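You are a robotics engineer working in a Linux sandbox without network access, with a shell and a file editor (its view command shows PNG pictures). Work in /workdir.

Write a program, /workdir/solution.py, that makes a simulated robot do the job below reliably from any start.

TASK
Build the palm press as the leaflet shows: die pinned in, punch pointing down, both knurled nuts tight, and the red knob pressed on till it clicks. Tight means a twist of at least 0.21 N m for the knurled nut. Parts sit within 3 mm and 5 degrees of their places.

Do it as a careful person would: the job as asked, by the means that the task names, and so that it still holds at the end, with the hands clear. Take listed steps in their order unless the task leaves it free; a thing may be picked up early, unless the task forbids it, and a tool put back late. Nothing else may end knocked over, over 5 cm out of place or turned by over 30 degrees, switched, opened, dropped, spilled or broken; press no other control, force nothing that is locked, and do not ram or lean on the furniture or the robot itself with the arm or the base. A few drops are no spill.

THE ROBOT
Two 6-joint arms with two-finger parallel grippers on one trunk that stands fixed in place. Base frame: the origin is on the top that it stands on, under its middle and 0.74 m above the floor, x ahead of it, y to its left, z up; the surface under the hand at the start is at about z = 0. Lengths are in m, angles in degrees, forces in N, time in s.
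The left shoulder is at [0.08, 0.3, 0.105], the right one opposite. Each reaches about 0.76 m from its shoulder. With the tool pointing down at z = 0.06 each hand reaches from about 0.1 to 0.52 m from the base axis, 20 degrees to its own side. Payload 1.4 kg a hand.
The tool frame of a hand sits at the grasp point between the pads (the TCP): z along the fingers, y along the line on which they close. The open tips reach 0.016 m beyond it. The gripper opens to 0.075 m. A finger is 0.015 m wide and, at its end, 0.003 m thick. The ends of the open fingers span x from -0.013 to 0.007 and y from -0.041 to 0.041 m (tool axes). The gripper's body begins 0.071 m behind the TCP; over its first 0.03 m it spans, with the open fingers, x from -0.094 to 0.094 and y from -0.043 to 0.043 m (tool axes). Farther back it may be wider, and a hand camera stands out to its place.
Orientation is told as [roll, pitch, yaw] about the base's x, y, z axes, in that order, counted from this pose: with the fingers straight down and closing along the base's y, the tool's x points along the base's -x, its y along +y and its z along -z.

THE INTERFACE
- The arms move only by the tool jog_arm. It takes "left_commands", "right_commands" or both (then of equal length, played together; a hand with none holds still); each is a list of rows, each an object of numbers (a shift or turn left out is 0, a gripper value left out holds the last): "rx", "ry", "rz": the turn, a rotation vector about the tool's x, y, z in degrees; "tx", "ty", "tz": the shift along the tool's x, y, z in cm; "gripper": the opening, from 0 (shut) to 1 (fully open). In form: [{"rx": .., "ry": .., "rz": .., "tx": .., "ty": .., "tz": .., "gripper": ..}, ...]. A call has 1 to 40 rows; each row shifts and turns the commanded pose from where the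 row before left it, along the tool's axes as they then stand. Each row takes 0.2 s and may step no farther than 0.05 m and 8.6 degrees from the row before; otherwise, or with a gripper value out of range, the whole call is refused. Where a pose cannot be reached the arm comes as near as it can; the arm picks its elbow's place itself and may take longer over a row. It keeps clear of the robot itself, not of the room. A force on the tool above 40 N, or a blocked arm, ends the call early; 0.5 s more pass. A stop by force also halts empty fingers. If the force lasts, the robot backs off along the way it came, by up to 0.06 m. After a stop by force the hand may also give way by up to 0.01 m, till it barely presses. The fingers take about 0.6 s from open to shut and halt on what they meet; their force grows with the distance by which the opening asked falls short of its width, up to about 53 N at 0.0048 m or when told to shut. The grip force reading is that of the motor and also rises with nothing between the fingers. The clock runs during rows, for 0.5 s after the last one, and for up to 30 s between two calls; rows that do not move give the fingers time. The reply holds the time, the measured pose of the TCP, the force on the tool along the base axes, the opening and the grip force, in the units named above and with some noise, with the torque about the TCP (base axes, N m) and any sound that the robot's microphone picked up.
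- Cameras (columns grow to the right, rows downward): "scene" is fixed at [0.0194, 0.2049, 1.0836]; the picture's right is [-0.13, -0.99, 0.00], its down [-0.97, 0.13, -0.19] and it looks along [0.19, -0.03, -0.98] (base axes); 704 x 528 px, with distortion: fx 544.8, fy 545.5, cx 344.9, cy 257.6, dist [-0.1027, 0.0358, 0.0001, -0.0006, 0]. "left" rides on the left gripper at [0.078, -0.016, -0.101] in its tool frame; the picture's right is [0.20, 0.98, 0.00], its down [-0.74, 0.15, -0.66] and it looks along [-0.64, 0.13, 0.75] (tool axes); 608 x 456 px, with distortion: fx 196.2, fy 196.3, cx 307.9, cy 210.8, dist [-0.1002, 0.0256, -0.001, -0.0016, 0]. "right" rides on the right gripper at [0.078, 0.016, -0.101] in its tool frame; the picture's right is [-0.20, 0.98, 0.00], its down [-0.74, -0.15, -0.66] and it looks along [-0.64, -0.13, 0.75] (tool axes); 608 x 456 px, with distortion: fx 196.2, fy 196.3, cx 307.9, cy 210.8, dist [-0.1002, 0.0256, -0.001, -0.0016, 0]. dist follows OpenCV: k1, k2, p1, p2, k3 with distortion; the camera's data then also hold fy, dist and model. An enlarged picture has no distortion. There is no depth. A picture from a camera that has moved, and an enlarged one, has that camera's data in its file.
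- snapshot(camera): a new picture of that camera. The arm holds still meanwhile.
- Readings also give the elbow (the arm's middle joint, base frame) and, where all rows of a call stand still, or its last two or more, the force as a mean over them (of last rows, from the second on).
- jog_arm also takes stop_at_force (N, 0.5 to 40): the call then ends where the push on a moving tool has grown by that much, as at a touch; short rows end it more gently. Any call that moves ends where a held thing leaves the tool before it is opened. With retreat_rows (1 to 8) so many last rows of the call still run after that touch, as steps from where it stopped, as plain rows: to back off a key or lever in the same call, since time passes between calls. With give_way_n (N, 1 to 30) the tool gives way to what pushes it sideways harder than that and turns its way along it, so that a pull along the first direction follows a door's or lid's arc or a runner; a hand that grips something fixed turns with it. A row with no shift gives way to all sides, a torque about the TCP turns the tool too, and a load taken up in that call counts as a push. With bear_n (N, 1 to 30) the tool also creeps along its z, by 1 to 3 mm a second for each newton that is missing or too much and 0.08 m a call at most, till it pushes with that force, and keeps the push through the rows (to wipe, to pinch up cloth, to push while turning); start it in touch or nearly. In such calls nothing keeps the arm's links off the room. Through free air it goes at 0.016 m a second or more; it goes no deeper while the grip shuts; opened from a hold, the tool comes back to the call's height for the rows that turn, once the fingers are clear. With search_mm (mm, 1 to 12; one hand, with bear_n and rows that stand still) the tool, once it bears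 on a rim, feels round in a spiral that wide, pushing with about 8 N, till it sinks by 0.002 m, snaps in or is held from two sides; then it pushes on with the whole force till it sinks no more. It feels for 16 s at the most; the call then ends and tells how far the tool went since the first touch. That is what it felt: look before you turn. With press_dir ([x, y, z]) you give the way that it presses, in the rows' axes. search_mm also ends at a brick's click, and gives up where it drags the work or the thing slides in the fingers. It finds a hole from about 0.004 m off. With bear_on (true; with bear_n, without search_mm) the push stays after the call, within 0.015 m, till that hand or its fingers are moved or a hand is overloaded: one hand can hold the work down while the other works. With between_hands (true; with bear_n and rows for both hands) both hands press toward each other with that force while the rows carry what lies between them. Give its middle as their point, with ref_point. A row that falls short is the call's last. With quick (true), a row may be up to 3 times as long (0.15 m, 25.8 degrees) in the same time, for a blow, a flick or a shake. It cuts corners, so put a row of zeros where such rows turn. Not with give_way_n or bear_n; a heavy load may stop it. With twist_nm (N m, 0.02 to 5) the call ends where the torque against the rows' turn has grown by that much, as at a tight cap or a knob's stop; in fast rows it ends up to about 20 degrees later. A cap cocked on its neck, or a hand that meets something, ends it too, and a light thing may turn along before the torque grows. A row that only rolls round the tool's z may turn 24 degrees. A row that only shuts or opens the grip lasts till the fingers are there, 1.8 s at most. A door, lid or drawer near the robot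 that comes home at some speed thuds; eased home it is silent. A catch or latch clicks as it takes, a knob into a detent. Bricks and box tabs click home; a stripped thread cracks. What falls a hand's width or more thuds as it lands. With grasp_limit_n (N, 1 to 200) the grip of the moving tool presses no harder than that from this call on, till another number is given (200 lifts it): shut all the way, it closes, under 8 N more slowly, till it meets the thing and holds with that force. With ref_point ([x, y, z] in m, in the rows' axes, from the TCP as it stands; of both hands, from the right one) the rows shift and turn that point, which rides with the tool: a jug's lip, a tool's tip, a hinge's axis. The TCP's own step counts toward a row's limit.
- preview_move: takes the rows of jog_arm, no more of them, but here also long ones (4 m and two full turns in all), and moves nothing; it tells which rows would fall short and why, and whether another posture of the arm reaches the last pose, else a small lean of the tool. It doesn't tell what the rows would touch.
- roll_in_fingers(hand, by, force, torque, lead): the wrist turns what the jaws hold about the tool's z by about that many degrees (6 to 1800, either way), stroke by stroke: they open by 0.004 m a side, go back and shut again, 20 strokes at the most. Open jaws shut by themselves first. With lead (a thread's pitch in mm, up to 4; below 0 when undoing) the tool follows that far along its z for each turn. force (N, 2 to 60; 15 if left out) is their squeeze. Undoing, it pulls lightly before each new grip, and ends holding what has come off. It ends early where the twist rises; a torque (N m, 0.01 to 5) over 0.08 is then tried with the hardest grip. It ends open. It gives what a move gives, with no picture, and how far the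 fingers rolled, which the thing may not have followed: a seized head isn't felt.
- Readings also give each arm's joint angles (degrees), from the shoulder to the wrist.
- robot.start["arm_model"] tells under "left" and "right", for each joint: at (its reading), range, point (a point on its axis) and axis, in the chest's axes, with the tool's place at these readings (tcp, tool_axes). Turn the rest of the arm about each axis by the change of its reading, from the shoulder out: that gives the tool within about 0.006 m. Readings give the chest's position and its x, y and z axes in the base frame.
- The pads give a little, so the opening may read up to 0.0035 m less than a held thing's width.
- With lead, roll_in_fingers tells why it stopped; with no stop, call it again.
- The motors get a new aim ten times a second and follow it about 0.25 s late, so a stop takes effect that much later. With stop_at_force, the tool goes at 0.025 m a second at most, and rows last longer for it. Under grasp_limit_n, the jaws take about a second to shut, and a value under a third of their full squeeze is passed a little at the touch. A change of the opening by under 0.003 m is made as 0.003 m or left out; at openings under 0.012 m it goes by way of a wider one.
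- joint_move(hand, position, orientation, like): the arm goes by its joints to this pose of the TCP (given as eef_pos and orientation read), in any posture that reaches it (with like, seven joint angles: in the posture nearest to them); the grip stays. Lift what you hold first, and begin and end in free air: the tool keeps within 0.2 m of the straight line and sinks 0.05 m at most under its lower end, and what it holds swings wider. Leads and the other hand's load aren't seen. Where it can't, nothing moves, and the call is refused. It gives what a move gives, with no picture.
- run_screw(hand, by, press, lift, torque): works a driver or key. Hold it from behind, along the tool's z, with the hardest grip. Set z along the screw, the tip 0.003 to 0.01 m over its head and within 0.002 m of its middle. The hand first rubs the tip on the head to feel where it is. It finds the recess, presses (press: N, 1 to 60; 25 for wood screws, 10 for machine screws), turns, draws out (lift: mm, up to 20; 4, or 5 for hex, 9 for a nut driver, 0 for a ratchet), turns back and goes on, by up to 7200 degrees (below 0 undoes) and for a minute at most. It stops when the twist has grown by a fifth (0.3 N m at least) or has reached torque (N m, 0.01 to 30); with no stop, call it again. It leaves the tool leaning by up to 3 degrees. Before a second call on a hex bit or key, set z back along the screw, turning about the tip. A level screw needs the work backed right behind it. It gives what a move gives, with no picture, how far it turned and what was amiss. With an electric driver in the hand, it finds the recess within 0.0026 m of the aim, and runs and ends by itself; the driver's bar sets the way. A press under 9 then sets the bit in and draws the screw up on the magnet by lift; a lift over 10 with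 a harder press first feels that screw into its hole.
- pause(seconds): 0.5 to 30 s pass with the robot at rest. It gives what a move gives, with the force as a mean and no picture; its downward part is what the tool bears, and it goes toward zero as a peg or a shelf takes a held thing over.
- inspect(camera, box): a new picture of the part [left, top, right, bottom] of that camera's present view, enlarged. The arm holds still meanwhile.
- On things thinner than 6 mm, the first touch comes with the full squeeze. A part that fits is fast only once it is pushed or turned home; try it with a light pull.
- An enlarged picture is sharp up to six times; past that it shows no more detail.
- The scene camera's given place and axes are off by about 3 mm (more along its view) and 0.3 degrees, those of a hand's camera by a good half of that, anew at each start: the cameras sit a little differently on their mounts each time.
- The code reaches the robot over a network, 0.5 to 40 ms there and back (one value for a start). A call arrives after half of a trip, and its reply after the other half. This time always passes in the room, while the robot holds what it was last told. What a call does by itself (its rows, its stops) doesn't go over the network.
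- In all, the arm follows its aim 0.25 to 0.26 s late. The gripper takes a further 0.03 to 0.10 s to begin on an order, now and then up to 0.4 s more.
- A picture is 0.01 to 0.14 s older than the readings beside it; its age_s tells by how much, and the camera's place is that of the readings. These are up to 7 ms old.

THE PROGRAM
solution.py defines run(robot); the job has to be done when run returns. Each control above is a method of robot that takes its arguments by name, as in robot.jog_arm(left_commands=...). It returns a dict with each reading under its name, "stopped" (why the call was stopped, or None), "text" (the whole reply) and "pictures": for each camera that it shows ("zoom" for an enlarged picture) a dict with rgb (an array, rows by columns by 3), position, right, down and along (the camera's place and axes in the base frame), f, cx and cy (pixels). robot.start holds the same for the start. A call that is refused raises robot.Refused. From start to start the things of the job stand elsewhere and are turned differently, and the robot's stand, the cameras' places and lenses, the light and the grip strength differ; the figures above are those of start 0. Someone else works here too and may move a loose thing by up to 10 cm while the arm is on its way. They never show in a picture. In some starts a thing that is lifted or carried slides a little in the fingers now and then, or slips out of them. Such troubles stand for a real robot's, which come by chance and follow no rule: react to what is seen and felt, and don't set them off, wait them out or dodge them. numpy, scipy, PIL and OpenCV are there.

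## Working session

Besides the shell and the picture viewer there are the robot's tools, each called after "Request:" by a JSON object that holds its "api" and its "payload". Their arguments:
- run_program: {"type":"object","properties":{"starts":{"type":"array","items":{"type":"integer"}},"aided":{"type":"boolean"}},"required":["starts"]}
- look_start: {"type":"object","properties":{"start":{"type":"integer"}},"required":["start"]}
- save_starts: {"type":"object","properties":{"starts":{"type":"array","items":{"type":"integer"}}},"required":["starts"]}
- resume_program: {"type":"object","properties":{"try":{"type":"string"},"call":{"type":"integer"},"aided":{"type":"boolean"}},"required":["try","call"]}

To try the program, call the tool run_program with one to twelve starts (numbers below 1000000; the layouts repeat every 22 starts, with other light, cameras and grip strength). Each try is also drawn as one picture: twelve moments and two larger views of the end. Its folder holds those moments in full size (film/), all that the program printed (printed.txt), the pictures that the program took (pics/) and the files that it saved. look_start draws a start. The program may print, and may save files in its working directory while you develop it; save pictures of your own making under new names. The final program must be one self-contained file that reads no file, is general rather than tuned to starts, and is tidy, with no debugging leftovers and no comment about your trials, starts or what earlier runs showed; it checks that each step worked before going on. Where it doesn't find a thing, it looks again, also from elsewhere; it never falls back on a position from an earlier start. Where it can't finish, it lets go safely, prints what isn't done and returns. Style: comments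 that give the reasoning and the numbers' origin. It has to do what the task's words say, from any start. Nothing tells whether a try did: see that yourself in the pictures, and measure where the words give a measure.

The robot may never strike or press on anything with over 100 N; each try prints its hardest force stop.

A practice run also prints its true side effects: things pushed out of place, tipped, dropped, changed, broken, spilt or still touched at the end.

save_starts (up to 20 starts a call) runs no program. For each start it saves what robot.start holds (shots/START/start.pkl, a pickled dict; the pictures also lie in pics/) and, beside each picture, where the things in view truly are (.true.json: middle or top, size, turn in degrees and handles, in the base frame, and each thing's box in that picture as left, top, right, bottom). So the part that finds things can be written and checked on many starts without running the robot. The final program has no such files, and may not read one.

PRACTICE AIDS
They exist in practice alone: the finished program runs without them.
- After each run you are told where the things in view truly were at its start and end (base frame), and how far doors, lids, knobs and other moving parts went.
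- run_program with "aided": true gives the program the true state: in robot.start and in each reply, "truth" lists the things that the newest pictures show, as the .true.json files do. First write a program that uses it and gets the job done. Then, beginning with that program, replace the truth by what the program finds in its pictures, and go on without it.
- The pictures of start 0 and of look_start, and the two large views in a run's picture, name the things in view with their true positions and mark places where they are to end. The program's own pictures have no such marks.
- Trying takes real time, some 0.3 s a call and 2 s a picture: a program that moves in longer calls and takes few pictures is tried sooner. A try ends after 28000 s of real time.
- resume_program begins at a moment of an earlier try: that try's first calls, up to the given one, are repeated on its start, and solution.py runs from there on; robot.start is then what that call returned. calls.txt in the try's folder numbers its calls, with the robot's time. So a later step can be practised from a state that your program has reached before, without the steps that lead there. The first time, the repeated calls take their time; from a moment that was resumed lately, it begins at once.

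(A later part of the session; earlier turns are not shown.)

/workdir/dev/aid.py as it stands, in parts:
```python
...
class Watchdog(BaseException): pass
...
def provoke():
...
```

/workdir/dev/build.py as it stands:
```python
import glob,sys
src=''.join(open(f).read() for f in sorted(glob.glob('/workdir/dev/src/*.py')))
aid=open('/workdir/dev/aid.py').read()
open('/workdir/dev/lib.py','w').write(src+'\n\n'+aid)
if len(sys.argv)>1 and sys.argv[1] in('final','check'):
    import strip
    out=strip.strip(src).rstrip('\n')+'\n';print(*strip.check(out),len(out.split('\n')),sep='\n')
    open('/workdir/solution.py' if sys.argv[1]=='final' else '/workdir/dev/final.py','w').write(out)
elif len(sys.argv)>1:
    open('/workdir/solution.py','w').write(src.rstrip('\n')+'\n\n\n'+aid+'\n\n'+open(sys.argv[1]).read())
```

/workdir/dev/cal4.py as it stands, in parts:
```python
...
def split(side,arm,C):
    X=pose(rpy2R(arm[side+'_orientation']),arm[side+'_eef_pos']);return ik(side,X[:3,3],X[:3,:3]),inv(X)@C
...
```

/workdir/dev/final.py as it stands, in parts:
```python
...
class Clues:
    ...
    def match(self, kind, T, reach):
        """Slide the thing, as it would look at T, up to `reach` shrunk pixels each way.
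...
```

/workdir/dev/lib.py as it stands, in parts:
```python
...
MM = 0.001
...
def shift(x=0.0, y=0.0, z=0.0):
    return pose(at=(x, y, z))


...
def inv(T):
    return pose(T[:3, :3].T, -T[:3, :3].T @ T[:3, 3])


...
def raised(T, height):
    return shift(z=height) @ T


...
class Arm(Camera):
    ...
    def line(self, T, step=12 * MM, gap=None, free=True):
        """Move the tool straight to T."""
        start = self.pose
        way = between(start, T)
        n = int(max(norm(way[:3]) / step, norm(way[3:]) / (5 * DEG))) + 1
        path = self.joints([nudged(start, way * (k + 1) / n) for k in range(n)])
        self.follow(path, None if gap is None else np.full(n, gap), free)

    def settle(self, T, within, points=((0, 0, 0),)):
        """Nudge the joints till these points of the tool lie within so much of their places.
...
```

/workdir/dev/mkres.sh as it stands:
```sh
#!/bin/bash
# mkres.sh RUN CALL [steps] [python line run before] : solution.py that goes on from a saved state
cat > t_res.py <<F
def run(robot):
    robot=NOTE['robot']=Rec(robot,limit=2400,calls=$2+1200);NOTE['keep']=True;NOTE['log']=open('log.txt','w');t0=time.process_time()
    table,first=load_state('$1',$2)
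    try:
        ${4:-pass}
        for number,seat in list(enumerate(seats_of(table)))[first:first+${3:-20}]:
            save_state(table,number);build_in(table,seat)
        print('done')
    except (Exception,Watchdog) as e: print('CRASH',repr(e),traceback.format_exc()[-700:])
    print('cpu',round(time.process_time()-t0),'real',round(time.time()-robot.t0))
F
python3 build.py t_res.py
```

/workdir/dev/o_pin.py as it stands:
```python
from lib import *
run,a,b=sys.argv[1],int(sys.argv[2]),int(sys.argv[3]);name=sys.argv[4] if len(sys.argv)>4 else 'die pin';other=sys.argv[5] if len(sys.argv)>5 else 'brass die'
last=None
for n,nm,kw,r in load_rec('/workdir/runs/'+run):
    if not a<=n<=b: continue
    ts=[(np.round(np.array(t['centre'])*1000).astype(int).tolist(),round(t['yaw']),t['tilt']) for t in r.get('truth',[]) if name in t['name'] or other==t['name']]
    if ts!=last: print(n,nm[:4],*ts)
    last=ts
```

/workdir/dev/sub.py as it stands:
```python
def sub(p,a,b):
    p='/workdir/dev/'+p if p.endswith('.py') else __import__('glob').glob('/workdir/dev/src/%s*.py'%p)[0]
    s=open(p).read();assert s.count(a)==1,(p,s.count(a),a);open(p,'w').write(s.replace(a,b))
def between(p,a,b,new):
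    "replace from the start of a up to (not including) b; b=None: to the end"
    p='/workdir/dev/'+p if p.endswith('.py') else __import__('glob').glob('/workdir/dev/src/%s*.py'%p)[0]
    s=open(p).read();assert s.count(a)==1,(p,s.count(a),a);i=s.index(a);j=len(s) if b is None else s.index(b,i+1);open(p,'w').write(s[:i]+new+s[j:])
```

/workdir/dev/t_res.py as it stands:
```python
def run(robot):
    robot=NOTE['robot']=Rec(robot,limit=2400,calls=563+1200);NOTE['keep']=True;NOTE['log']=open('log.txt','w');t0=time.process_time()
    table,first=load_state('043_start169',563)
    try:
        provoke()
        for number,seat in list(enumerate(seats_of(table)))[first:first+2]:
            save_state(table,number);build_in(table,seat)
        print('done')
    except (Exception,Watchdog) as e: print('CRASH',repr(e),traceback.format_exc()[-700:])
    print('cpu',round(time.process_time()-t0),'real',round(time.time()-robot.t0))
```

```bash
cd /workdir/dev; grep -v "guess#\|base#" ../runs/044_start169/log.txt | grep -v "twist " | cut -c1-170; python3 o_pin.py 044_start169 0 110 nut none | head -50
```

```text
563 state  x=(10,)
563 =====plan knurled nut merit=782.32 at=[301.12 -66.18   8.88] lean=0 how=('left', 0, 10, -60, 10, -14, 0)
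567 lying#1 knurled nut merit=0.74 ag=0.61 moved=[-0.4  -0.6   0.56  0.23  0.07 -0.  ] at=[300.73 -66.81   9.44]
569 lying#2 knurled nut merit=0.73 ag=0.56 moved=[-0.33 -0.22  0.14  0.06  0.03  0.  ] at=[300.41 -67.04   9.58]
576 shut  gap=27.4mm force=43.90 aim=[-0.24 -0.04 -0.35  0.01  0.06  0.03] pulled=[ 0.78 -0.22  1.18 -0.09 -0.05  0.1 ]
577 held#3 knurled nut ag=0.66 moved=[-0.21 -0.07  1.06 -0.28 -0.21 -0.  ] grip=[ 1.09 -0.22 11.23]
578 seating  merit=783.83 release=0.00
580 held#4 knurled nut ag=0.64 moved=[-0.22 -0.03  0.13 -0.1   0.11  0.  ] grip=[ 1.25 -0.28 11.06]
585 held#8 knurled nut ag=0.68 moved=[-0.1  -0.01  0.07 -0.04  0.1  -0.  ] grip=[ 1.32 -0.3  10.98]
597 start  off=[-0.51 -0.2  -0.16  0.18 -0.   -0.1 ]
598 lower  aim=6.8mm off=[-2.45  1.13  0.11  0.27  0.39  0.11] force=[-0.7, 0.1, 3.1] push=0.6mm
599 lower  aim=3.9mm off=[-2.22  1.31  2.88  0.24  0.29  0.21] force=[2.0, -1.7, 6.3] push=3.1mm
600 lower  aim=5.3mm off=[-2.13  1.18  1.3   0.14  0.32 -0.01] force=[0.5, -0.7, 7.0] push=4.1mm
601 lower  aim=5.1mm off=[-1.8   1.62  1.28  0.2   0.2  -0.09] force=[-0.1, -1.5, 8.2] push=5.3mm
601 on stud  by=6.4mm
603 pull  height=6.3mm rose=1.0mm off=[   0.55    3.06    7.24    0.43    0.16 -113.63] f=[-2.6, 3.6, -10.4] why=None
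608 stroke  total=185.07 tq=0.08 why=None off=[   0.07    1.85    2.9     0.33    0.3  -113.07]
612 stroke  total=370.17 tq=0.1 why=None off=[  -0.3     1.77    2.24    0.14    0.49 -113.1 ]
616 stroke  total=555.22 tq=0.07 why=None off=[   0.76    1.77    3.99    0.25    0.15 -113.05]
620 stroke  total=740.47 tq=0.11 why=None off=[   0.2     2.22    2.28    0.4     0.82 -113.24]
624 stroke  total=925.53 tq=0.05 why=None off=[   0.75    1.52    2.91    0.21    0.26 -113.07]
627 TROUBLE  why=provoked
632 follow#12 press base ag=0.78 moved=[-1.17 -1.82 -0.01 -0.04 -0.   -0.29]
641 stroke  total=185.50 tq=0.08 why=None off=[  -1.12   -1.23    2.89   -0.66   -0.24 -113.5 ]
645 stroke  total=371.05 tq=0.05 why=None off=[  -1.28   -0.24    1.8    -0.28    0.14 -113.55]
649 stroke  total=556.80 tq=0.12 why=None off=[  -0.91   -0.57    1.51   -0.4     0.1  -113.75]
653 stroke  total=742.30 tq=0.12 why=None off=[   0.      0.98    2.97   -0.31   -0.25 -113.5 ]
657 stroke  total=927.63 tq=0.06 why=None off=[  -1.38   -0.51    2.89   -0.35   -0.01 -113.33]
661 stroke  total=1113.30 tq=0.07 why=None off=[  -0.34    1.55    2.19    0.16    0.28 -113.67]
665 stroke  total=1295.96 tq=0.57 why=None off=[  -2.21   -2.49    2.89   -1.5    -0.67 -110.65]
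680 after#22 knurled nut ag=0.63 off=[-0.13  0.22 -0.22  0.26  0.4  -0.  ] shown=0.95
680 state  x=(11,)
680 =====plan knurled nut merit=730.25 at=[422.44 163.49   8.94] lean=0 how=('left', 0, 20, -30, 20, -29, 0)
682 lying#23 knurled nut merit=0.71 ag=0.65 moved=[ 2.69  2.15  0.43 -0.07  0.04  0.  ] at=[425.13 165.65   9.37]
684 lying#24 knurled nut merit=0.74 ag=0.63 moved=[-0.05  0.2   0.35  0.02  0.1  -0.  ] at=[425.1  165.85   9.72]
695 shut  gap=28.1mm force=54.90 aim=[ 1.05  0.56  0.92  0.1  -0.07  0.1 ] pulled=[-0.7  -0.1  -0.48  0.05  0.09 -0.2 ]
696 held#25 knurled nut ag=0.73 moved=[-0.4  -0.19  1.39  0.11  0.11 -0.  ] grip=[ 0.98 -0.37 11.32]
697 seating  merit=648.70 release=0.00
700 held#26 knurled nut ag=0.74 moved=[ 0.03 -0.03 -0.05  0.02  0.   -0.  ] grip=[ 0.95 -0.39 11.39]
704 held#29 knurled nut ag=0.71 moved=[-0.04  0.04  0.03  0.05 -0.03 -0.  ] grip=[ 0.99 -0.38 11.34]
715 start  off=[-0.18  0.44 -0.87  0.11  0.09 -0.02]
716 lower  aim=6.6mm off=[-0.22  0.71  2.34  0.07 -0.01 -0.22] force=[3.7, -3.3, 1.6] push=1.4mm
717 lower  aim=6.0mm off=[-0.28  0.85  1.88  0.03 -0.11  0.08] force=[5.1, -2.0, 3.8] push=2.3mm
718 lower  aim=4.8mm off=[-0.48  0.43  2.48 -0.05 -0.06  0.04] force=[3.2, -3.1, 7.2] push=4.1mm
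718 on stud  by=7.3mm
720 pull  height=7.1mm rose=0.2mm off=[  1.67  -1.14   7.33   0.38   0.07 -95.75] f=[-4.9, 4.3, -7.1] why=None
725 stroke  total=149.15 tq=0.08 why=None off=[ -1.1   -2.43   5.09  -0.45  -0.84 -95.15]
729 stroke  total=298.81 tq=0.09 why=None off=[ -0.31  -0.75   4.07  -0.4   -0.18 -95.66]
733 stroke  total=310.97 tq=0.0 why=stopped in row 4 (left hand): the torque grew by the amount asked; the commanded pose is now the measured one off=[ 3.33  0.1   4.83 -
756 stroke  total=505.81 tq=0.08 why=None off=[ -0.41  -1.24   2.43  -0.16  -0.23 -95.83]
760 stroke  total=656.02 tq=0.13 why=None off=[ -0.21  -0.19   3.48   0.22   0.07 -96.22]
764 stroke  total=806.12 tq=0.09 why=None off=[ -0.6   -1.24   2.69  -0.33  -0.05 -96.09]
768 stroke  total=956.26 tq=0.1 why=None off=[  0.1   -0.11   1.92  -0.03   0.12 -96.14]
772 stroke  total=1106.03 tq=0.1 why=None off=[ -0.7   -2.03   2.8   -0.88  -0.16 -95.77]
776 stroke  total=1256.14 tq=0.06 why=None off=[ -1.04  -1.73   3.06  -0.74  -0.34 -96.11]
780 stroke  total=1406.32 tq=0.09 why=None off=[ -1.46  -2.02   2.56  -0.85   0.17 -96.17]
784 stroke  total=1556.26 tq=0.01 why=None off=[ -1.11  -2.38   3.66  -0.63  -0.22 -95.95]
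788 stroke  total=1706.11 tq=-0.02 why=None off=[ -1.98  -2.8    1.77  -0.97   0.35 -95.84]
792 stroke  total=1856.54 tq=0.12 why=None off=[ -2.23  -2.61   2.71  -1.01   0.36 -96.44]
796 stroke  total=2006.61 tq=0.06 why=None off=[ -1.64  -2.7    3.41  -1.11  -0.2  -96.06]
800 stroke  total=2082.81 tq=-0.05 why=stopped in row 15 (left hand): the torque grew by the amount asked; the commanded pose is now the measured one off=[  3.81  -3.87  
817 after#34 knurled nut ag=0.68 off=[-0.24 -0.09  0.07  0.62  0.35 -0.  ] shown=0.95
0 star ([434, 159, 9], -89, 0) ([308, -70, 9], 50, 0)
```

```bash
cd /workdir/dev; python3 - <<'E'
from sub import *
between('aid.py','def provoke():',None,'''def provoke():
    "test: the first two starts of a nut are aimed wrongly"
    g=globals();lu=g['line_up'];C=dict(l=0);nt=g['note']
    def line_up2(table,arm,seat,*a):
        r=lu(table,arm,seat,*a);C['l']+=1
        if C['l']<3:
            arm.grip=shift(*{1:(0,.004),2:(-.004,0)}[C['l']])@arm.grip
            T=raised(a[0],10.5*MM)@inv(arm.grip);arm.line(T);arm.settle(T,.5*MM)
        return r
    def note2(what,*a,**k):
        nt(what,*a,**k)
        if what=='stroke': raise Watchdog('enough')
    g['line_up'],g['note']=line_up2,note2
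''')
E
./mkres.sh 043_start169 563 1 "provoke()"
```

```text
(no output)
```

Request:
{"api": "resume_program", "payload": {"try": "043_start169", "call": 563, "aided": true}}

```text
start 169: the program ran to its end; ended at 818 s after 43 calls; force stops 0; side effects: pp nut2 is still touched; picture: runs/045_start169/film.png
truly, at the start (base frame, m): brass die middle [0.254, 0.433, 0.01], turned -72.0 degrees; red die pin middle [0.338, -0.144, 0.018], turned -164.0 degrees; ram plate middle [0.449, 0.338, 0.019], turned 79.0 degrees; green crosshead middle [0.347, -0.289, 0.006], turned 137.0 degrees; brass collar middle [0.362, 0.409, 0.01], turned -69.0 degrees; yellow press spring middle [0.298, 0.23, 0.02], turned 86.0 degrees; white spacer middle [0.078, 0.062, 0.014], turned 22.0 degrees; brass collar middle [0.222, 0.263, 0.01], turned -173.0 degrees; yellow press spring middle [0.14, 0.437, 0.02], turned 65.0 degrees; white spacer middle [0.064, -0.125, 0.014], turned -125.0 degrees; red palm knob middle [0.531, -0.149, 0.015], turned -69.0 degrees; knurled nut middle [0.434, 0.159, 0.009], turned -89.0 degrees; knurled nut middle [0.308, -0.07, 0.009], turned 50.0 degrees; wooden rest middle [0.405, 0.29, 0.012], turned -90.0 degrees; press base middle [0.285, 0.08, 0.074], turned -90.0 degrees; yellow webbing roll middle [0.625, -0.37, 0.013], turned -90.0 degrees
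truly, at the end (base frame, m): brass die middle [0.28, 0.08, 0.034], turned -91.0 degrees; red die pin middle [0.259, 0.08, 0.031], turned -163.0 degrees; ram plate middle [0.296, 0.08, 0.087], turned -90.0 degrees; green crosshead middle [0.297, 0.08, 0.134], turned -90.0 degrees; push rod middle [0.236, -0.147, 0.049], turned -60.0 degrees; brass collar middle [0.297, 0.138, 0.034], turned -119.0 degrees; yellow press spring middle [0.296, 0.138, 0.064], turned 72.0 degrees; white spacer middle [0.297, 0.022, 0.112], turned 97.0 degrees; brass collar middle [0.297, 0.022, 0.034], turned 81.0 degrees; white spacer middle [0.297, 0.138, 0.112], turned -48.0 degrees; red palm knob middle [0.531, -0.149, 0.015], turned -69.0 degrees; knurled nut middle [0.434, 0.159, 0.009], turned -89.0 degrees; knurled nut middle [0.297, 0.138, 0.156], turned 159.0 degrees; press base middle [0.285, 0.08, 0.074], turned -90.0 degrees; wooden rest middle [0.404, 0.29, 0.012], turned -89.0 degrees; leaflet middle [0.603, 0.119, 0.133], turned -91.0 degrees
CRASH Watchdog('enough') ion.py", line 2735, in build_in
    return place(table, arm, seat, goal, release)
  File "solution.py", line 2656, in place
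    goal = screw_on(table, arm, seat, goal)
  File "solution.py", line 2517, in screw_on
    run_down(table, arm, goal)
    ~~~~~~~~^^^^^^^^^^^^^^^^^^
  File "solution.py", line 2474, in run_down
    note("stroke", total=total / DEG, tq=str(torque), why=stopped, off=between(goal, arm.pose @ arm.grip))
    ~~~~^^^^^^^^^^^^^^^^^^^^^^^^^^^^^^^^^^^^^^^^^^^^^^^^^^^^^^^^^^^^^^^^^^^^^^^^^^^^^^^^^^^^^^^^^^^^^^^^^^
  File "solution.py", line 2931, in note2
    if what=='stroke': raise Watchdog('enough')
                       ^^^^^^^^^^^^^^^^^^^^^^^^
<run_path>.Watchdog: enough

cpu 4 real 79
```

```bash
cd /workdir/dev; grep -v "guess#\|base#" ../runs/045_start169/log.txt | grep -v "twist " | cut -c1-170; python3 o_pin.py 045_start169 0 1100 nut none | tail -32
```

```text
563 state  x=(10,)
563 =====plan knurled nut merit=782.32 at=[301.12 -66.18   8.88] lean=0 how=('left', 0, 10, -60, 10, -14, 0)
567 lying#1 knurled nut merit=0.73 ag=0.63 moved=[-0.72 -0.45  0.45  0.1   0.04 -0.  ] at=[300.4  -66.65   9.33]
569 lying#2 knurled nut merit=0.72 ag=0.57 moved=[-0.02 -0.25  0.23  0.07  0.04  0.  ] at=[300.39 -66.91   9.56]
576 shut  gap=27.4mm force=42.10 aim=[-0.01 -0.47 -0.98 -0.04 -0.03 -0.07] pulled=[ 0.8  -1.46  3.42 -0.26 -0.15 -0.01]
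577 held#3 knurled nut ag=0.62 moved=[ 0.14 -0.52  1.59 -0.37 -0.13  0.  ] grip=[ 2.34 -0.13 12.1 ]
578 seating  merit=880.09 release=0.00
580 held#4 knurled nut ag=0.63 moved=[-0.28 -0.04  0.27 -0.12  0.11  0.  ] grip=[ 2.54 -0.21 11.8 ]
585 held#8 knurled nut ag=0.65 moved=[-0.1   0.    0.08  0.    0.07  0.  ] grip=[ 2.61 -0.23 11.71]
595 start  off=[ 0.31 -0.01  0.33  0.03 -0.04 -0.11]
597 lower  aim=7.9mm off=[-0.06 -0.77  1.03  0.02  0.05  0.08] force=[3.3, -0.9, 1.8] push=0.9mm
598 lower  aim=5.9mm off=[ 0.33  0.05  2.1  -0.17 -0.31  0.25] force=[2.9, -2.5, 4.1] push=2.0mm
599 lower  aim=5.0mm off=[-0.22 -0.63  2.59 -0.17 -0.31  0.05] force=[0.5, -0.1, 5.5] push=3.7mm
599 on stud  by=7.6mm
601 pull  height=6.7mm rose=0.9mm off=[   1.8    -1.68    7.57   -0.24   -0.23 -113.66] f=[-3.6, 3.1, -10.5] why=None
606 stroke  total=185.10 tq=0.11 why=None off=[   0.56    0.85    3.23   -0.      0.42 -113.1 ]
0 star ([434, 159, 9], -89, 0) ([308, -70, 9], 50, 0)
576 jog_ ([434, 159, 9], -89, 0) ([307, -70, 10], 49, 0)
578 jog_ ([434, 159, 9], -89, 0) ([307, -70, 51], 49, 0)
579 jog_ ([434, 159, 9], -89, 0) ([296, 138, 170], 95, 1)
584 jog_ ([434, 159, 9], -89, 0) ([297, 140, 167], 95, 1)
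588 jog_ ([434, 159, 9], -89, 0) ([301, 138, 159], 95, 0)
589 jog_ ([434, 159, 9], -89, 0) ([298, 138, 159], 95, 0)
590 jog_ ([434, 159, 9], -89, 0) ([297, 138, 161], 95, 1)
591 jog_ ([434, 159, 9], -89, 0) ([297, 139, 159], 95, 0)
592 jog_ ([434, 159, 9], -89, 0) ([298, 138, 160], 95, 0)
593 jog_ ([434, 159, 9], -89, 0) ([298, 138, 160], 95, 1)
595 jog_ ([434, 159, 9], -89, 0) ([298, 138, 160], 95, 0)
596 jog_ ([434, 159, 9], -89, 0) ([297, 135, 160], 95, 0)
597 jog_ ([434, 159, 9], -89, 0) ([296, 134, 158], 95, 0)
598 jog_ ([434, 159, 9], -89, 0) ([296, 134, 157], 95, 1)
600 jog_ ([434, 159, 9], -89, 0) ([297, 138, 156], -19, 0)
606 jog_ ([434, 159, 9], -89, 0) ([297, 138, 156], 159, 0)
```

```bash
cd /workdir/dev; ls; wc -l src/*.py; cat src/80_fastening.py
```

```text
__pycache__
aid.py
base.py
build.py
cal1.pkl
cal1.py
cal2.pkl
cal2.py
cal3.py
cal4.py
cal5.py
cal6.py
cal7.py
cal8.py
cmp.py
dims.py
dims2.py
e1.py
e10.py
e11.py
e12.py
e13.py
e14.py
e15.py
e16.py
e17.py
e18.py
e19.py
e2.py
e20.py
e21.py
e3.py
e4.py
e5.py
e6.py
e7.py
e8.py
e9.py
fd.py
fd2.py
final.py
final_042.txt
grip.py
kin.py
kin0.py
lay.py
lay2.py
leaf
lib.py
lib35.py
ly
meas.py
mkres.sh
mont.py
o_71.py
o_71b.py
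o_a.py
o_ast.py
o_b.py
o_b2.py
o_b3.py
o_calls.py
o_coil.py
o_coil2.py
o_coil3.py
o_felt.py
o_held.py
o_held2.py
o_id.py
o_j.py
o_kept.py
o_l.py
o_l2.py
o_lead.py
o_leaf.py
o_leaf2.py
o_leaf3.py
o_live.py
o_look.py
o_ly.py
o_noway.py
o_nut.py
o_nut2.py
o_oor.py
o_pale.py
o_pale2.py
o_pale3.py
o_pc.py
o_pin.py
o_plan.py
o_plan2.py
o_pv.py
o_pv2.py
o_pv3.py
o_pv4.py
o_r2.py
o_ram.py
o_ram2.py
o_ram3.py
o_ram4.py
o_relay.py
o_rod.py
o_rp.py
o_slack.py
o_tr.py
o_turns.py
o_txt.py
o_wall.py
plot.py
pv2.pkl
room.py
src
src_029
src_030
src_035
src_036
src_037
src_038
src_041
src_042
stiff.py
stiff2.py
stops.py
strip.py
sub.py
t_cal.py
t_common.py
t_n.py
t_pv.py
t_res.py
t_seq.py
t_settle.py
t_views.py
t_x.py
tl.sh
vis.py
vv.py
x0.pkl
   122 src/10_geometry.py
   161 src/20_shapes.py
   133 src/25_things.py
   155 src/30_pictures.py
   122 src/35_colours.py
   152 src/40_arm.py
   267 src/45_hand.py
   189 src/50_table.py
   281 src/55_finding.py
   113 src/60_survey.py
   666 src/70_handling.py
   201 src/80_fastening.py
   212 src/90_job.py
  2774 total


# ---------------------------------------------------------------- screwing on a nut

# Twists in N m, over what the wrist's friction shows while the nut runs free. The job asks for
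# 0.21; the margin is for the reading's error.
TWIST_AIM, TWIST_ENOUGH = 0.48, 0.33


def twist_home(arm, goal, idle):
    """Wind the soft wrist up 3 degrees at a time. Returns the greatest twist that the nut bore."""
    start, axis, borne = arm.pose, pose(at=goal[:3, 3]), 0.0
    for angle in np.arange(3, 46, 3) * DEG:
        aim = axis @ spin(-angle) @ inv(axis) @ start
        if joint_room(arm.joints(aim))[0] < DEG:
            break
        stopped = arm.send(arm.joints(aim)[[0, 0, 0]] + arm.bias)
        twist, lag = arm.reply[arm.side + "_torque"][2] - idle, between(aim, arm.pose)[5]
        note("twist", twist=str(round(twist, 2)), lag=lag / DEG, why=stopped)
        # A twist that is real also bends the wrist, by about 11 degrees for each N m.
        if lag > 2.5 * DEG:
            borne = max(borne, twist)
        if stopped or borne > TWIST_AIM:
            break
    arm.go_slack()
    return borne


def round_stud(arm, goal, angles, height=3 * MM):
    """Joint angles that turn the hand round the stud; from 3 mm up, the pads reach all along the 7 mm of thread."""
    return arm.joints([raised(goal, height) @ spin(angle) @ inv(arm.grip) for angle in angles])


def stud_angle(arm, goal):
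    return yaw_of(inv(goal) @ arm.pose @ arm.grip)


def room_to_turn(table, arm, goal):
    """The angles round the stud at which a clockwise stroke can begin and end."""
    angles = np.arange(120, -150, -6) * DEG
    q = round_stud(arm, goal, angles)
    barred = (comfort(q[:, None]) < 0.3) | (
        table.clearance(arm, np.nan_to_num(q), arm.width + 9 * MM, table.standing()) < 0)
    return (angles[barred & (angles > 0)].min(initial=126 * DEG) - 6 * DEG,
            angles[barred & (angles < 0)].max(initial=-150 * DEG) + 6 * DEG)


def stroke(arm, goal, first, last):
    """Turn the nut clockwise between these angles. Returns why the robot stopped, if it did."""
    path = round_stud(arm, goal, np.arange(first, last - DEG, -6 * DEG))
    return arm.send(arm.with_lead(path, free=False), twist_nm=0.3)


def start_nut(table, arm, seat, goal):
    """Set the held nut on its stud and turn it, till a light pull shows that the thread has caught.

    The stud's tip finds the bore from 1.3 mm off; a nut that lies beside that would fall once let go.
    """
    last = room_to_turn(table, arm, goal)[1]
    if last > -45 * DEG:
        raise Trouble("the hand has no room to turn the nut")
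    for aside in ((0, 0), (0, 0), (1.5, 0), (-1.5, 0), (0, 1.5), (0, -1.5)):
        aim = pose(at=rz(heading_of(goal @ inv(arm.grip))) @ [*aside, 0] * MM) @ goal
        line_up(table, arm, seat, aim, seat.entries[0])
        lower(arm, aim, 0, 3 * MM, 2)
        note("on stud", by=arm.height_over(goal))
        stroke(arm, aim, 0, last)
        # Asking for 8 mm more is a pull of about 7 N.
        height = arm.height_over(goal)
        path = arm.joints([raised(arm.pose, up * MM) for up in (3, 6, 8, 8, 8)])
        stopped = arm.send(arm.with_lead(path, free=False))
        note("pull", height=height, rose=arm.height_over(goal) - height, off=between(goal, arm.pose @ arm.grip), f=arm.reply[arm.side + "_contact_force"], why=stopped)
        if stopped or arm.height_over(goal) < height + 4 * MM:
            return arm.go_slack()
        arm.follow(round_stud(arm, goal, np.linspace(stud_angle(arm, goal), 0, 20), seat.hover))
    raise Trouble("the nut's thread does not catch")


def full_grip(table, arm, goal):
    """From here on take the nut deep between the pads, however it slid in them while it was carried."""
    slid = inv(arm.grip)
    grips = [grip.T for grip in grips_on(NUT, goal, range(-10, 41, 10), 0)]
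    for T in [*sorted(grips, key=lambda T: norm(between(T, slid)[3:]))[:6], slid]:
        arm.grip = inv(T)
        if room_to_turn(table, arm, goal)[1] < -45 * DEG:
            break


def run_down(table, arm, goal):
    """Turn the started nut, in strokes as long as the arm makes, till it bears the twist."""
    def swing(angle):
        """With open fingers, turn the hand round the stud to this angle."""
        arm.set_gap(arm.width + 9 * MM, 30 * MM)
        now = stud_angle(arm, goal)
        # A swing that ends short only makes the next stroke shorter.
        with contextlib.suppress(Trouble):
            arm.follow(round_stud(arm, goal, np.linspace(now, angle, int(abs(angle - now) / (8 * DEG)) + 2)))

    def regrip(angle):
        swing(angle)
        arm.set_gap(arm.width - SQUEEZE, 30 * MM)
        if not arm.holding:
            raise Trouble("the fingers miss the nut")

    first, last = room_to_turn(table, arm, goal)
    total, idle = 0, []
    # The thread is 6 turns long.
    while total < 8 * 2 * np.pi:
        regrip(first)
        stopped = stroke(arm, goal, first, last)
        total += max(first - stud_angle(arm, goal), 0)
        torque = arm.reply[arm.side + "_torque"][2]
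        note("stroke", total=total / DEG, tq=str(torque), why=stopped, off=between(goal, arm.pose @ arm.grip))
        # A nut that gets tight at the very end of a stroke does not stop it.
        if stopped or torque > TWIST_ENOUGH:
            regrip(min(first, last + 70 * DEG))
            borne = twist_home(arm, goal, np.clip(np.median(idle or [0.15]), 0.05, 0.3))
            if borne > TWIST_ENOUGH:
                print(f"The nut is tight: it bore {borne:.2f} N m.")
                return swing(0)
            total += 45 * DEG
        else:
            idle.append(torque)
    raise Trouble("the nut turns without getting tight")


def return_to_nut(table, arm, seat, goal):
    """Let go of the started nut, see where the press stands now, and come down on it afresh.

    Returns the goal, which has moved along with the press.
    """
    nut, turned, gap = arm.held, inv(seat.T) @ goal, arm.width + SPARE_GAP
    arm.go_slack()
    arm.set_gap(gap)
    nut.T, arm.held = raised(goal, 3 * MM), None
    try:
        table.withdraw(arm)
        follow_base(table)
        nut.T = raised(seat.T @ turned, 3 * MM)
        table.travel(arm, arm.error.joints(raised(nut.T, 25 * MM) @ inv(arm.grip))[0], gap)
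        sight_press(table, arm, 2)
        arm.line(nut.T @ inv(arm.grip), 6 * MM)
    finally:
        arm.held = nut
    return seat.T @ turned


def screw_on(table, arm, seat, goal):
    """Start the held nut and tighten it. Once on its thread it is never pulled at: that would drag the press."""
    start_nut(table, arm, seat, goal)
    full_grip(table, arm, goal)
    for attempt in range(4):
        try:
            if attempt:
                goal = return_to_nut(table, arm, seat, goal)
            run_down(table, arm, goal)
            return goal
        except Trouble as trouble:
            print(f"Trouble with the {NUT.name}: {trouble}.")
            note("TROUBLE", why=str(trouble))
    nut = arm.held
    arm.set_gap(arm.width + LET_GO)
    let_go(table, arm, goal)
    if seen_at(table, arm, nut, goal, seat.entries[0]) is None:
        table.astray.add(NUT)
        raise NotThere("the nut is no longer on its stud", nut)
    raise RuntimeError("a nut is on its stud, but does not get tight")


# ---------------------------------------------------------------- pressing on the knob

def bear_down(arm, T, force):
    """Push the held part, whose pose is to stay T, straight down with this force.

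    The wrist is far softer than the shoulder, so a command that merely lies lower would tip the
    hand. Instead each joint is led by the torque that this force asks of it.
    """
    q = arm.joints(T @ inv(arm.grip))[0]
    if joint_room(q) < 0:
        raise Trouble(f"the {arm.side} arm cannot press there")
    lead = arm.lifting(q, -force)
    aim = q + arm.bias + lead + arm.slack * np.clip(lead / (0.5 * DEG), -1, 1)
    return arm.send(np.linspace(inverse(arm.side, arm.command)[0], aim, 4)[[1, 2, 3, 3]])


def press_on(table, arm, seat, goal):
    """Slip the held knob over the rod's tip and press, harder by 3 N a step, till it clicks."""
    heard, force = len(arm.sounds), 1
    insert(table, arm, seat, goal, 0)
    # 28 N here reads as about 31 N, safely under the robot's own stop at 40 N.
    while force < 28 and not {"snap", "click"} & set(arm.sounds[heard:]):
        force += 3
        stopped = bear_down(arm, raised(goal, arm.height_over(goal)), force)
        note("press", force=force, off=between(goal, arm.pose @ arm.grip), f=arm.reply[arm.side + "_contact_force"], why=stopped, heard=arm.sounds[heard:])
        if stopped:
            break
    # The ram has sunk on its springs; let it rise again gently.
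    for force in range(force - 4, -1, -4):
        bear_down(arm, raised(goal, arm.height_over(goal)), force)
    if not {"snap", "click"} & set(arm.sounds[heard:]):
        raise Trouble("the knob does not click")
```

```bash
cd /workdir/dev; cat mkres.sh; cat aid.py; cat build.py
```

```text
#!/bin/bash
# mkres.sh RUN CALL [steps] [python line run before] : solution.py that goes on from a saved state
cat > t_res.py <<F
def run(robot):
    robot=NOTE['robot']=Rec(robot,limit=2400,calls=$2+1200);NOTE['keep']=True;NOTE['log']=open('log.txt','w');t0=time.process_time()
    table,first=load_state('$1',$2)
    try:
        ${4:-pass}
        for number,seat in list(enumerate(seats_of(table)))[first:first+${3:-20}]:
            save_state(table,number);build_in(table,seat)
        print('done')
    except (Exception,Watchdog) as e: print('CRASH',repr(e),traceback.format_exc()[-700:])
    print('cpu',round(time.process_time()-t0),'real',round(time.time()-robot.t0))
F
python3 build.py t_res.py
# ---- development helpers
import pickle,time,json,os,sys,traceback
np.set_printoptions(precision=2,suppress=True,linewidth=220)
NAMES={'brass die':DIE,'red die pin':PIN,'brass collar':COLLAR,'yellow press spring':SPRING,'white spacer':SPACER,'ram plate':RAM,'green crosshead':CROSSHEAD,'knurled nut':NUT,'push rod':ROD,'red palm knob':KNOB,'pin block':BLOCK,'wooden rest':REST,'leaflet':LEAFLET,'press base':BASE}
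def from_truth(t):
    k=NAMES.get(t['name'])
    if k is None:
        k=SPOOL if 'spool' in t['name'] else ROLL if 'roll' in t['name'] or 'webbing' in t['name'] else None
        if k is None: return None
    yaw=t['yaw']*DEG+(0 if k in(BLOCK,REST) else np.pi/2);c=np.array(t['centre'])
    if k is LEAFLET: return Thing(k,shift(c[0],c[1])@spin(yaw)@shift(-.029)@k.rests[0])
    return Thing(k,pose(rz(yaw),c-rz(yaw)@k.middle))
def true_things(reply): return [x for x in map(from_truth,reply['truth']) if x]
def drawn(pic,items,scale=1):
    im=cv2.resize(pic.rgb[...,::-1],None,fx=scale,fy=scale,interpolation=cv2.INTER_CUBIC)
    for solids,T in items:
        for u in outline(solids,T,pic,3)[1]: cv2.circle(im,tuple(np.round(((u+.5)*scale-.5)*16).astype(int)),8,(255,0,255),-1,cv2.LINE_AA,4)
    return im
def wrap(angle): return (angle + np.pi) % (2 * np.pi) - np.pi
def tilt_of(T): return np.arctan2(-T[2, 0], -T[2, 2])
def mm(d): return np.r_[d[:3]*1000,d[3:]/DEG]
class Watchdog(BaseException): pass
class Rec:
    """records all calls (without pixels: those are in pics/)"""
    def __init__(s,robot,limit=900,calls=1500):
        import signal
        def ring(*a): raise Watchdog('WATCHDOG alarm')
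        try: signal.signal(signal.SIGALRM,ring);signal.alarm(limit+60)
        except Exception as e: print('no alarm',e)
        s.t0=time.time();s.limit=limit;s.calls=calls
        s.robot=robot;s.start=robot.start;s.Refused=robot.Refused;s.f=open('rec.pkl','wb');s.n=0;s.dump('start',{},robot.start)
    def dump(s,name,kw,r):
        r=dict(r)
        if 'pictures' in r: r['pictures']={c:{k:v for k,v in p.items() if k!='rgb'} for c,p in r['pictures'].items()}
        pickle.dump((s.n,name,kw,r),s.f);s.f.flush()
    def __getattr__(s,name):
        def call(**kw):
            if time.time()-s.t0>s.limit or s.n>s.calls: raise Watchdog('WATCHDOG %d calls %d s'%(s.n,time.time()-s.t0))
            s.n+=1;r=getattr(s.robot,name)(**kw);s.dump(name,kw,r);return r
        return call
def load_rec(folder):
    f=open(folder+'/rec.pkl','rb');out=[]
    while True:
        try: out.append(pickle.load(f))
        except EOFError: break
    files=sorted((x for x in os.listdir(folder+'/pics') if x.endswith('.png') and not x.startswith('000_')),key=lambda x:int(x.split('_')[0]));k=int('zoom' in (out[0][3].get('pictures') or {}))
    for n,name,kw,r in out:
        for c,p in (r.get('pictures') or {}).items():
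            if n==0: p['file']=f'{folder}/pics/000_{c}.png'
            elif k<len(files): p['file']=f'{folder}/pics/{files[k]}';k+=1
    return out
def with_pixels(folder,e):
    r=dict(e[3])
    if r.get('pictures'): r['pictures']={c:dict(p,rgb=cv2.imread(p['file'])[...,::-1].copy()) for c,p in r['pictures'].items()}
    return r
class Replay:
    class Refused(Exception): pass
    class End(BaseException): pass
    def __init__(s,folder,until=None):
        s.folder=folder;s.log=load_rec(folder);s.start=with_pixels(folder,s.log[0]);s.n=0;s.until=until
    def __getattr__(s,name):
        def call(**kw):
            s.n+=1
            if s.n>=len(s.log) or s.n==s.until or s.log[s.n][1]!=name: raise Replay.End(s.n)
            return with_pixels(s.folder,s.log[s.n])
        return call

NOTE=dict(n=0,robot=None,save=True)
def note(what,picture=None,kind=None,T=None,**kw):
    def f(v):
        if isinstance(v,np.ndarray): return str(mm(v) if v.shape==(6,) else v*1000)
        if isinstance(v,(float,np.floating)): return '%.1fmm'%(v*1000) if abs(v)<.2 and v!=0 else '%.2f'%v
        return str(v)
    n=NOTE['robot'].n if NOTE['robot'] else 0
    if picture is not None and NOTE['save']:
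        NOTE['n']+=1;os.makedirs('n',exist_ok=True);im=drawn(picture,[(kind.solids,T)] if kind else [])
        cv2.imwrite('n/%03d_%s.jpg'%(NOTE['n'],what),im[::-1,::-1] if picture.rgb.shape[1]<700 else im);what+='#%d'%NOTE['n']
    print(n,what,kind.name if kind else '',*(k+'='+f(v) for k,v in kw.items()),flush=True,file=NOTE.get('log') or sys.stdout)

class _P(pickle.Pickler):
    def persistent_id(s,o):
        if o is NOTE['robot']: return 'robot'
        if isinstance(o,(Kind,list)) and any(v is o for v in (HAND_BODY,*LOOSE,BASE,LEAFLET,ARM_FOOT,ARM_LINK,WHOLE_HAND)) or (isinstance(o,type) and o.__name__ in globals() and globals()[o.__name__] is o and o.__module__==Thing.__module__):
            for k,v in globals().items():
                if v is o: return k
class _U(pickle.Unpickler):
    def persistent_load(s,k): return NOTE['robot'] if k=='robot' else globals()[k]
def save_state(*x):
    n=NOTE['robot'].n;os.makedirs('st',exist_ok=True)
    for a in x[0].arms+[x[0].scene]: a.lens.hiders=[];a.lens.smooth=None;a.lens.rgb=a.lens.rgb[:1]
    for a in x[0].arms: a.reply={k:v for k,v in a.reply.items() if k!='pictures'}
    _P(open('st/%d.pkl'%n,'wb')).dump(x);note('state',x=x[1:])
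def load_state(run,n):
    NOTE['robot'].n=n
    return _U(open('/workdir/runs/%s/st/%d.pkl'%(run,n),'rb')).load()

def keep_view(what,pic,kind,T):
    "saves a picture with its camera for fitting sizes later"
    os.makedirs('v',exist_ok=True);NOTE['v']=NOTE.get('v',0)+1
    d=dict(rgb=pic.rgb,right=pic.T[:3,0],down=pic.T[:3,1],along=pic.T[:3,2],position=pic.eye,f=pic.focal[0],fy=pic.focal[1],cx=pic.centre[0],cy=pic.centre[1])
    arm=NOTE['arm']
    pickle.dump(dict(what=what,pic=d,grey=pic.grey,kind=kind.name,T=T,tool=arm.pose,opening=arm.opening),open('v/%03d_%s_%s.pkl'%(NOTE['v'],what,kind.name.replace(' ','')),'wb'))
def load_views(pattern):
    import glob;out=[]
    for f in sorted(glob.glob(pattern)):
        v=pickle.load(open(f,'rb'));p=v['pic']=Picture(v['pic']);p.grey=v['grey'];v['file']=f
        p.hiders=[(HAND_BODY,v['tool'])]+[(pieces,v['tool']@shift(y=sign*(v['opening']/2-MM))) for sign,pieces in FINGERS.items()];out.append(v)
    return out

def keep_patch(pic,paint,patch):
    "saves a picture with pose and hiders for tuning the search offline"
    if not NOTE.get('keep'): return
    os.makedirs('v',exist_ok=True);NOTE['v']=NOTE.get('v',0)+1
    import copy;p=copy.copy(pic);p.smooth=None
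    if paint is not None and pic.dist.any(): p=None
    _P(open('v/%03d.pkl'%NOTE['v'],'wb')).dump((p,paint,patch))
def keep_held(pic,arm,T):
    if not NOTE.get('keep'): return
    os.makedirs('h',exist_ok=True);import copy;p=copy.copy(pic);p.smooth=None;p.rgb=None
    _P(open('h/%d.pkl'%NOTE['robot'].n,'wb')).dump((p,arm.held.kind,arm.held.T,T,arm.pose))
def keep_lying(pic,kind,T):
    if not NOTE.get('keep'): return
    os.makedirs('l',exist_ok=True);import copy;p=copy.copy(pic);p.smooth=None
    _P(open('l/%d_%s.pkl'%(NOTE['robot'].n,kind.name.replace(' ','')),'wb')).dump((p,kind,T,[],{}))
def load_patch(f):
    p,paint,patch=_U(open(f,'rb')).load()
    if p is not None: p.smooth=cv2.GaussianBlur(p.rgb.astype(np.float32),(0,0),1.0)
    return p,paint,patch
def layout(k):
    "true things of a layout from the saved starts"
    import glob;out={}
    for f in glob.glob('/workdir/shots/%d/pics/*.true.json'%(k%22)):
        for t in json.load(open(f))['things']: out[t['name'],*np.round(t['centre'],2)]=t
    return list(out.values())
def compare(things,truth):
    left=list(things);bad=[];errs=[]
    for t in truth:
        x=from_truth(t);c=np.array(t['centre'])
        m=min((y for y in left if y.kind is x.kind),key=lambda y:norm(y.middle-c),default=None)
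        if m is None or norm(m.middle-c)>(.05 if x.kind is LEAFLET else .02): bad.append('MISS %s %s'%(t['name'],c))
        else: left.remove(m);errs.append('%s %.0f/%.2f'%(x.kind.name[:6],norm(m.middle-c)*1000,m.score))
    print(*errs,sep=', ');print(*bad,*('EXTRA %s %s %.2f'%(y.kind.name,y.middle,y.score) for y in left),sep='; ')

def provoke():
    "test: the first two starts of a nut are aimed wrongly"
    g=globals();lu=g['line_up'];C=dict(l=0);nt=g['note']
    def line_up2(table,arm,seat,*a):
        r=lu(table,arm,seat,*a);C['l']+=1
        if C['l']<3:
            arm.grip=shift(*{1:(0,.004),2:(-.004,0)}[C['l']])@arm.grip
            T=raised(a[0],10.5*MM)@inv(arm.grip);arm.line(T);arm.settle(T,.5*MM)
        return r
    def note2(what,*a,**k):
        nt(what,*a,**k)
        if what=='stroke': raise Watchdog('enough')
    g['line_up'],g['note']=line_up2,note2
import glob,sys
src=''.join(open(f).read() for f in sorted(glob.glob('/workdir/dev/src/*.py')))
aid=open('/workdir/dev/aid.py').read()
open('/workdir/dev/lib.py','w').write(src+'\n\n'+aid)
if len(sys.argv)>1 and sys.argv[1] in('final','check'):
    import strip
    out=strip.strip(src).rstrip('\n')+'\n';print(*strip.check(out),len(out.split('\n')),sep='\n')
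    open('/workdir/solution.py' if sys.argv[1]=='final' else '/workdir/dev/final.py','w').write(out)
elif len(sys.argv)>1:
    open('/workdir/solution.py','w').write(src.rstrip('\n')+'\n\n\n'+aid+'\n\n'+open(sys.argv[1]).read())
```

```bash
cd /workdir/dev; sed -i 's/{1:(0,.004),2:(-.004,0)}/{1:(0,.0075),2:(-.006,0)}/' aid.py; ./mkres.sh 043_start169 563 1 "provoke()"; python3 build.py check; python3 - <<'E'
import re
s=open('/workdir/dev/final.py').read().split('\n')
for i,l in enumerate(s):
    if re.match(r'(def|class|# ----)',l):
        k=0
        while i-1-k>=0 and s[i-1-k]=='': k+=1
        if k not in (2,) and not(k==0): print(i+1,k,l[:70],'| prev:',s[i-1-k][:60])
E
```

```text
hides: unused eye
2743
39 1 def pose(rot=np.eye(3), at=(0, 0, 0)): | prev: # ----------------------------------------------------------
290 1 class Kind: | prev: # as it sits in the finished press; the press's x points awa
421 1 class Picture: | prev: # ----------------------------------------------------------
576 1 def ramp(value, low, high): | prev: # ----------------------------------------------------------
695 1 # ---------------------------------------------------------------- the | prev:         return merit, pose(at=found - middle) @ T
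848 3 # ---------------------------------------------------------------- the | prev:         self.terms = least_squares(misfit, self.terms / self
894 1 class Barred(Trouble): | prev: # ----------------------------------------------------------
1582 1 def locate_camera(table, pictures, starts, covariance, reaches): | prev: # ----------------------------------------------------------
1973 1 class NotThere(Trouble): | prev: # ----------------------------------------------------------
2150 1 def stud_points(table): | prev: # ----------------------------------------------------------
2507 1 def bear_down(arm, T, force): | prev: # ----------------------------------------------------------
2540 1 def seats_of(table): | prev: # ----------------------------------------------------------
```

Request:
{"api": "resume_program", "payload": {"try": "043_start169", "call": 563, "aided": true}}

```text
start 169: the program ran to its end; ended at 1242 s after 342 calls; force stops 0; side effects: pp nut1 is still touched; picture: runs/046_start169/film.png
truly, at the start (base frame, m): brass die middle [0.254, 0.433, 0.01], turned -72.0 degrees; red die pin middle [0.338, -0.144, 0.018], turned -164.0 degrees; ram plate middle [0.449, 0.338, 0.019], turned 79.0 degrees; green crosshead middle [0.347, -0.289, 0.006], turned 137.0 degrees; brass collar middle [0.362, 0.409, 0.01], turned -69.0 degrees; yellow press spring middle [0.298, 0.23, 0.02], turned 86.0 degrees; white spacer middle [0.078, 0.062, 0.014], turned 22.0 degrees; brass collar middle [0.222, 0.263, 0.01], turned -173.0 degrees; yellow press spring middle [0.14, 0.437, 0.02], turned 65.0 degrees; white spacer middle [0.064, -0.125, 0.014], turned -125.0 degrees; red palm knob middle [0.531, -0.149, 0.015],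 turned -69.0 degrees; knurled nut middle [0.434, 0.159, 0.009], turned -89.0 degrees; knurled nut middle [0.308, -0.07, 0.009], turned 50.0 degrees; wooden rest middle [0.405, 0.29, 0.012], turned -90.0 degrees; press base middle [0.285, 0.08, 0.074], turned -90.0 degrees; yellow webbing roll middle [0.625, -0.37, 0.013], turned -90.0 degrees
truly, at the end (base frame, m): brass die middle [0.28, 0.08, 0.034], turned -91.0 degrees; red die pin middle [0.259, 0.08, 0.031], turned -163.0 degrees; ram plate middle [0.296, 0.08, 0.087], turned -90.0 degrees; green crosshead middle [0.297, 0.08, 0.134], turned -90.0 degrees; push rod middle [0.236, -0.147, 0.049], turned -60.0 degrees; brass collar middle [0.296, 0.138, 0.034], turned -119.0 degrees; yellow press spring middle [0.296, 0.138, 0.064], turned 72.0 degrees; white spacer middle [0.297, 0.022, 0.112], turned 97.0 degrees; brass collar middle [0.297, 0.021, 0.034], turned 81.0 degrees; white spacer middle [0.297, 0.138, 0.112], turned -48.0 degrees; red palm knob middle [0.531, -0.149, 0.015], turned -69.0 degrees; knurled nut middle [0.297, 0.138, 0.156], turned -13.0 degrees; knurled nut middle [0.15, 0.039, 0.014], turned -32.0 degrees; press base middle [0.285, 0.08, 0.074], turned -90.0 degrees; wooden rest middle [0.404, 0.29, 0.012], turned -89.0 degrees; leaflet middle [0.603, 0.119, 0.133], turned -91.0 degrees
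Trouble with the knurled nut: the left arm cannot reach there.
Trouble with the knurled nut: the knurled nut does not sit in the fingers as it was taken.
Trouble with the knurled nut: the fingers miss the nut.
Trouble with the knurled nut: the fingers miss the nut.
Trouble with the knurled nut: the fingers miss the nut.
Trouble with the knurled nut: the fingers miss the nut.
Trouble with the knurled nut: the nut is no longer on its stud.
CRASH Watchdog('enough') ion.py", line 2735, in build_in
    return place(table, arm, seat, goal, release)
  File "solution.py", line 2656, in place
    goal = screw_on(table, arm, seat, goal)
  File "solution.py", line 2517, in screw_on
    run_down(table, arm, goal)
    ~~~~~~~~^^^^^^^^^^^^^^^^^^
  File "solution.py", line 2474, in run_down
    note("stroke", total=total / DEG, tq=str(torque), why=stopped, off=between(goal, arm.pose @ arm.grip))
    ~~~~^^^^^^^^^^^^^^^^^^^^^^^^^^^^^^^^^^^^^^^^^^^^^^^^^^^^^^^^^^^^^^^^^^^^^^^^^^^^^^^^^^^^^^^^^^^^^^^^^^
  File "solution.py", line 2931, in note2
    if what=='stroke': raise Watchdog('enough')
                       ^^^^^^^^^^^^^^^^^^^^^^^^
<run_path>.Watchdog: enough

cpu 85 real 367
```

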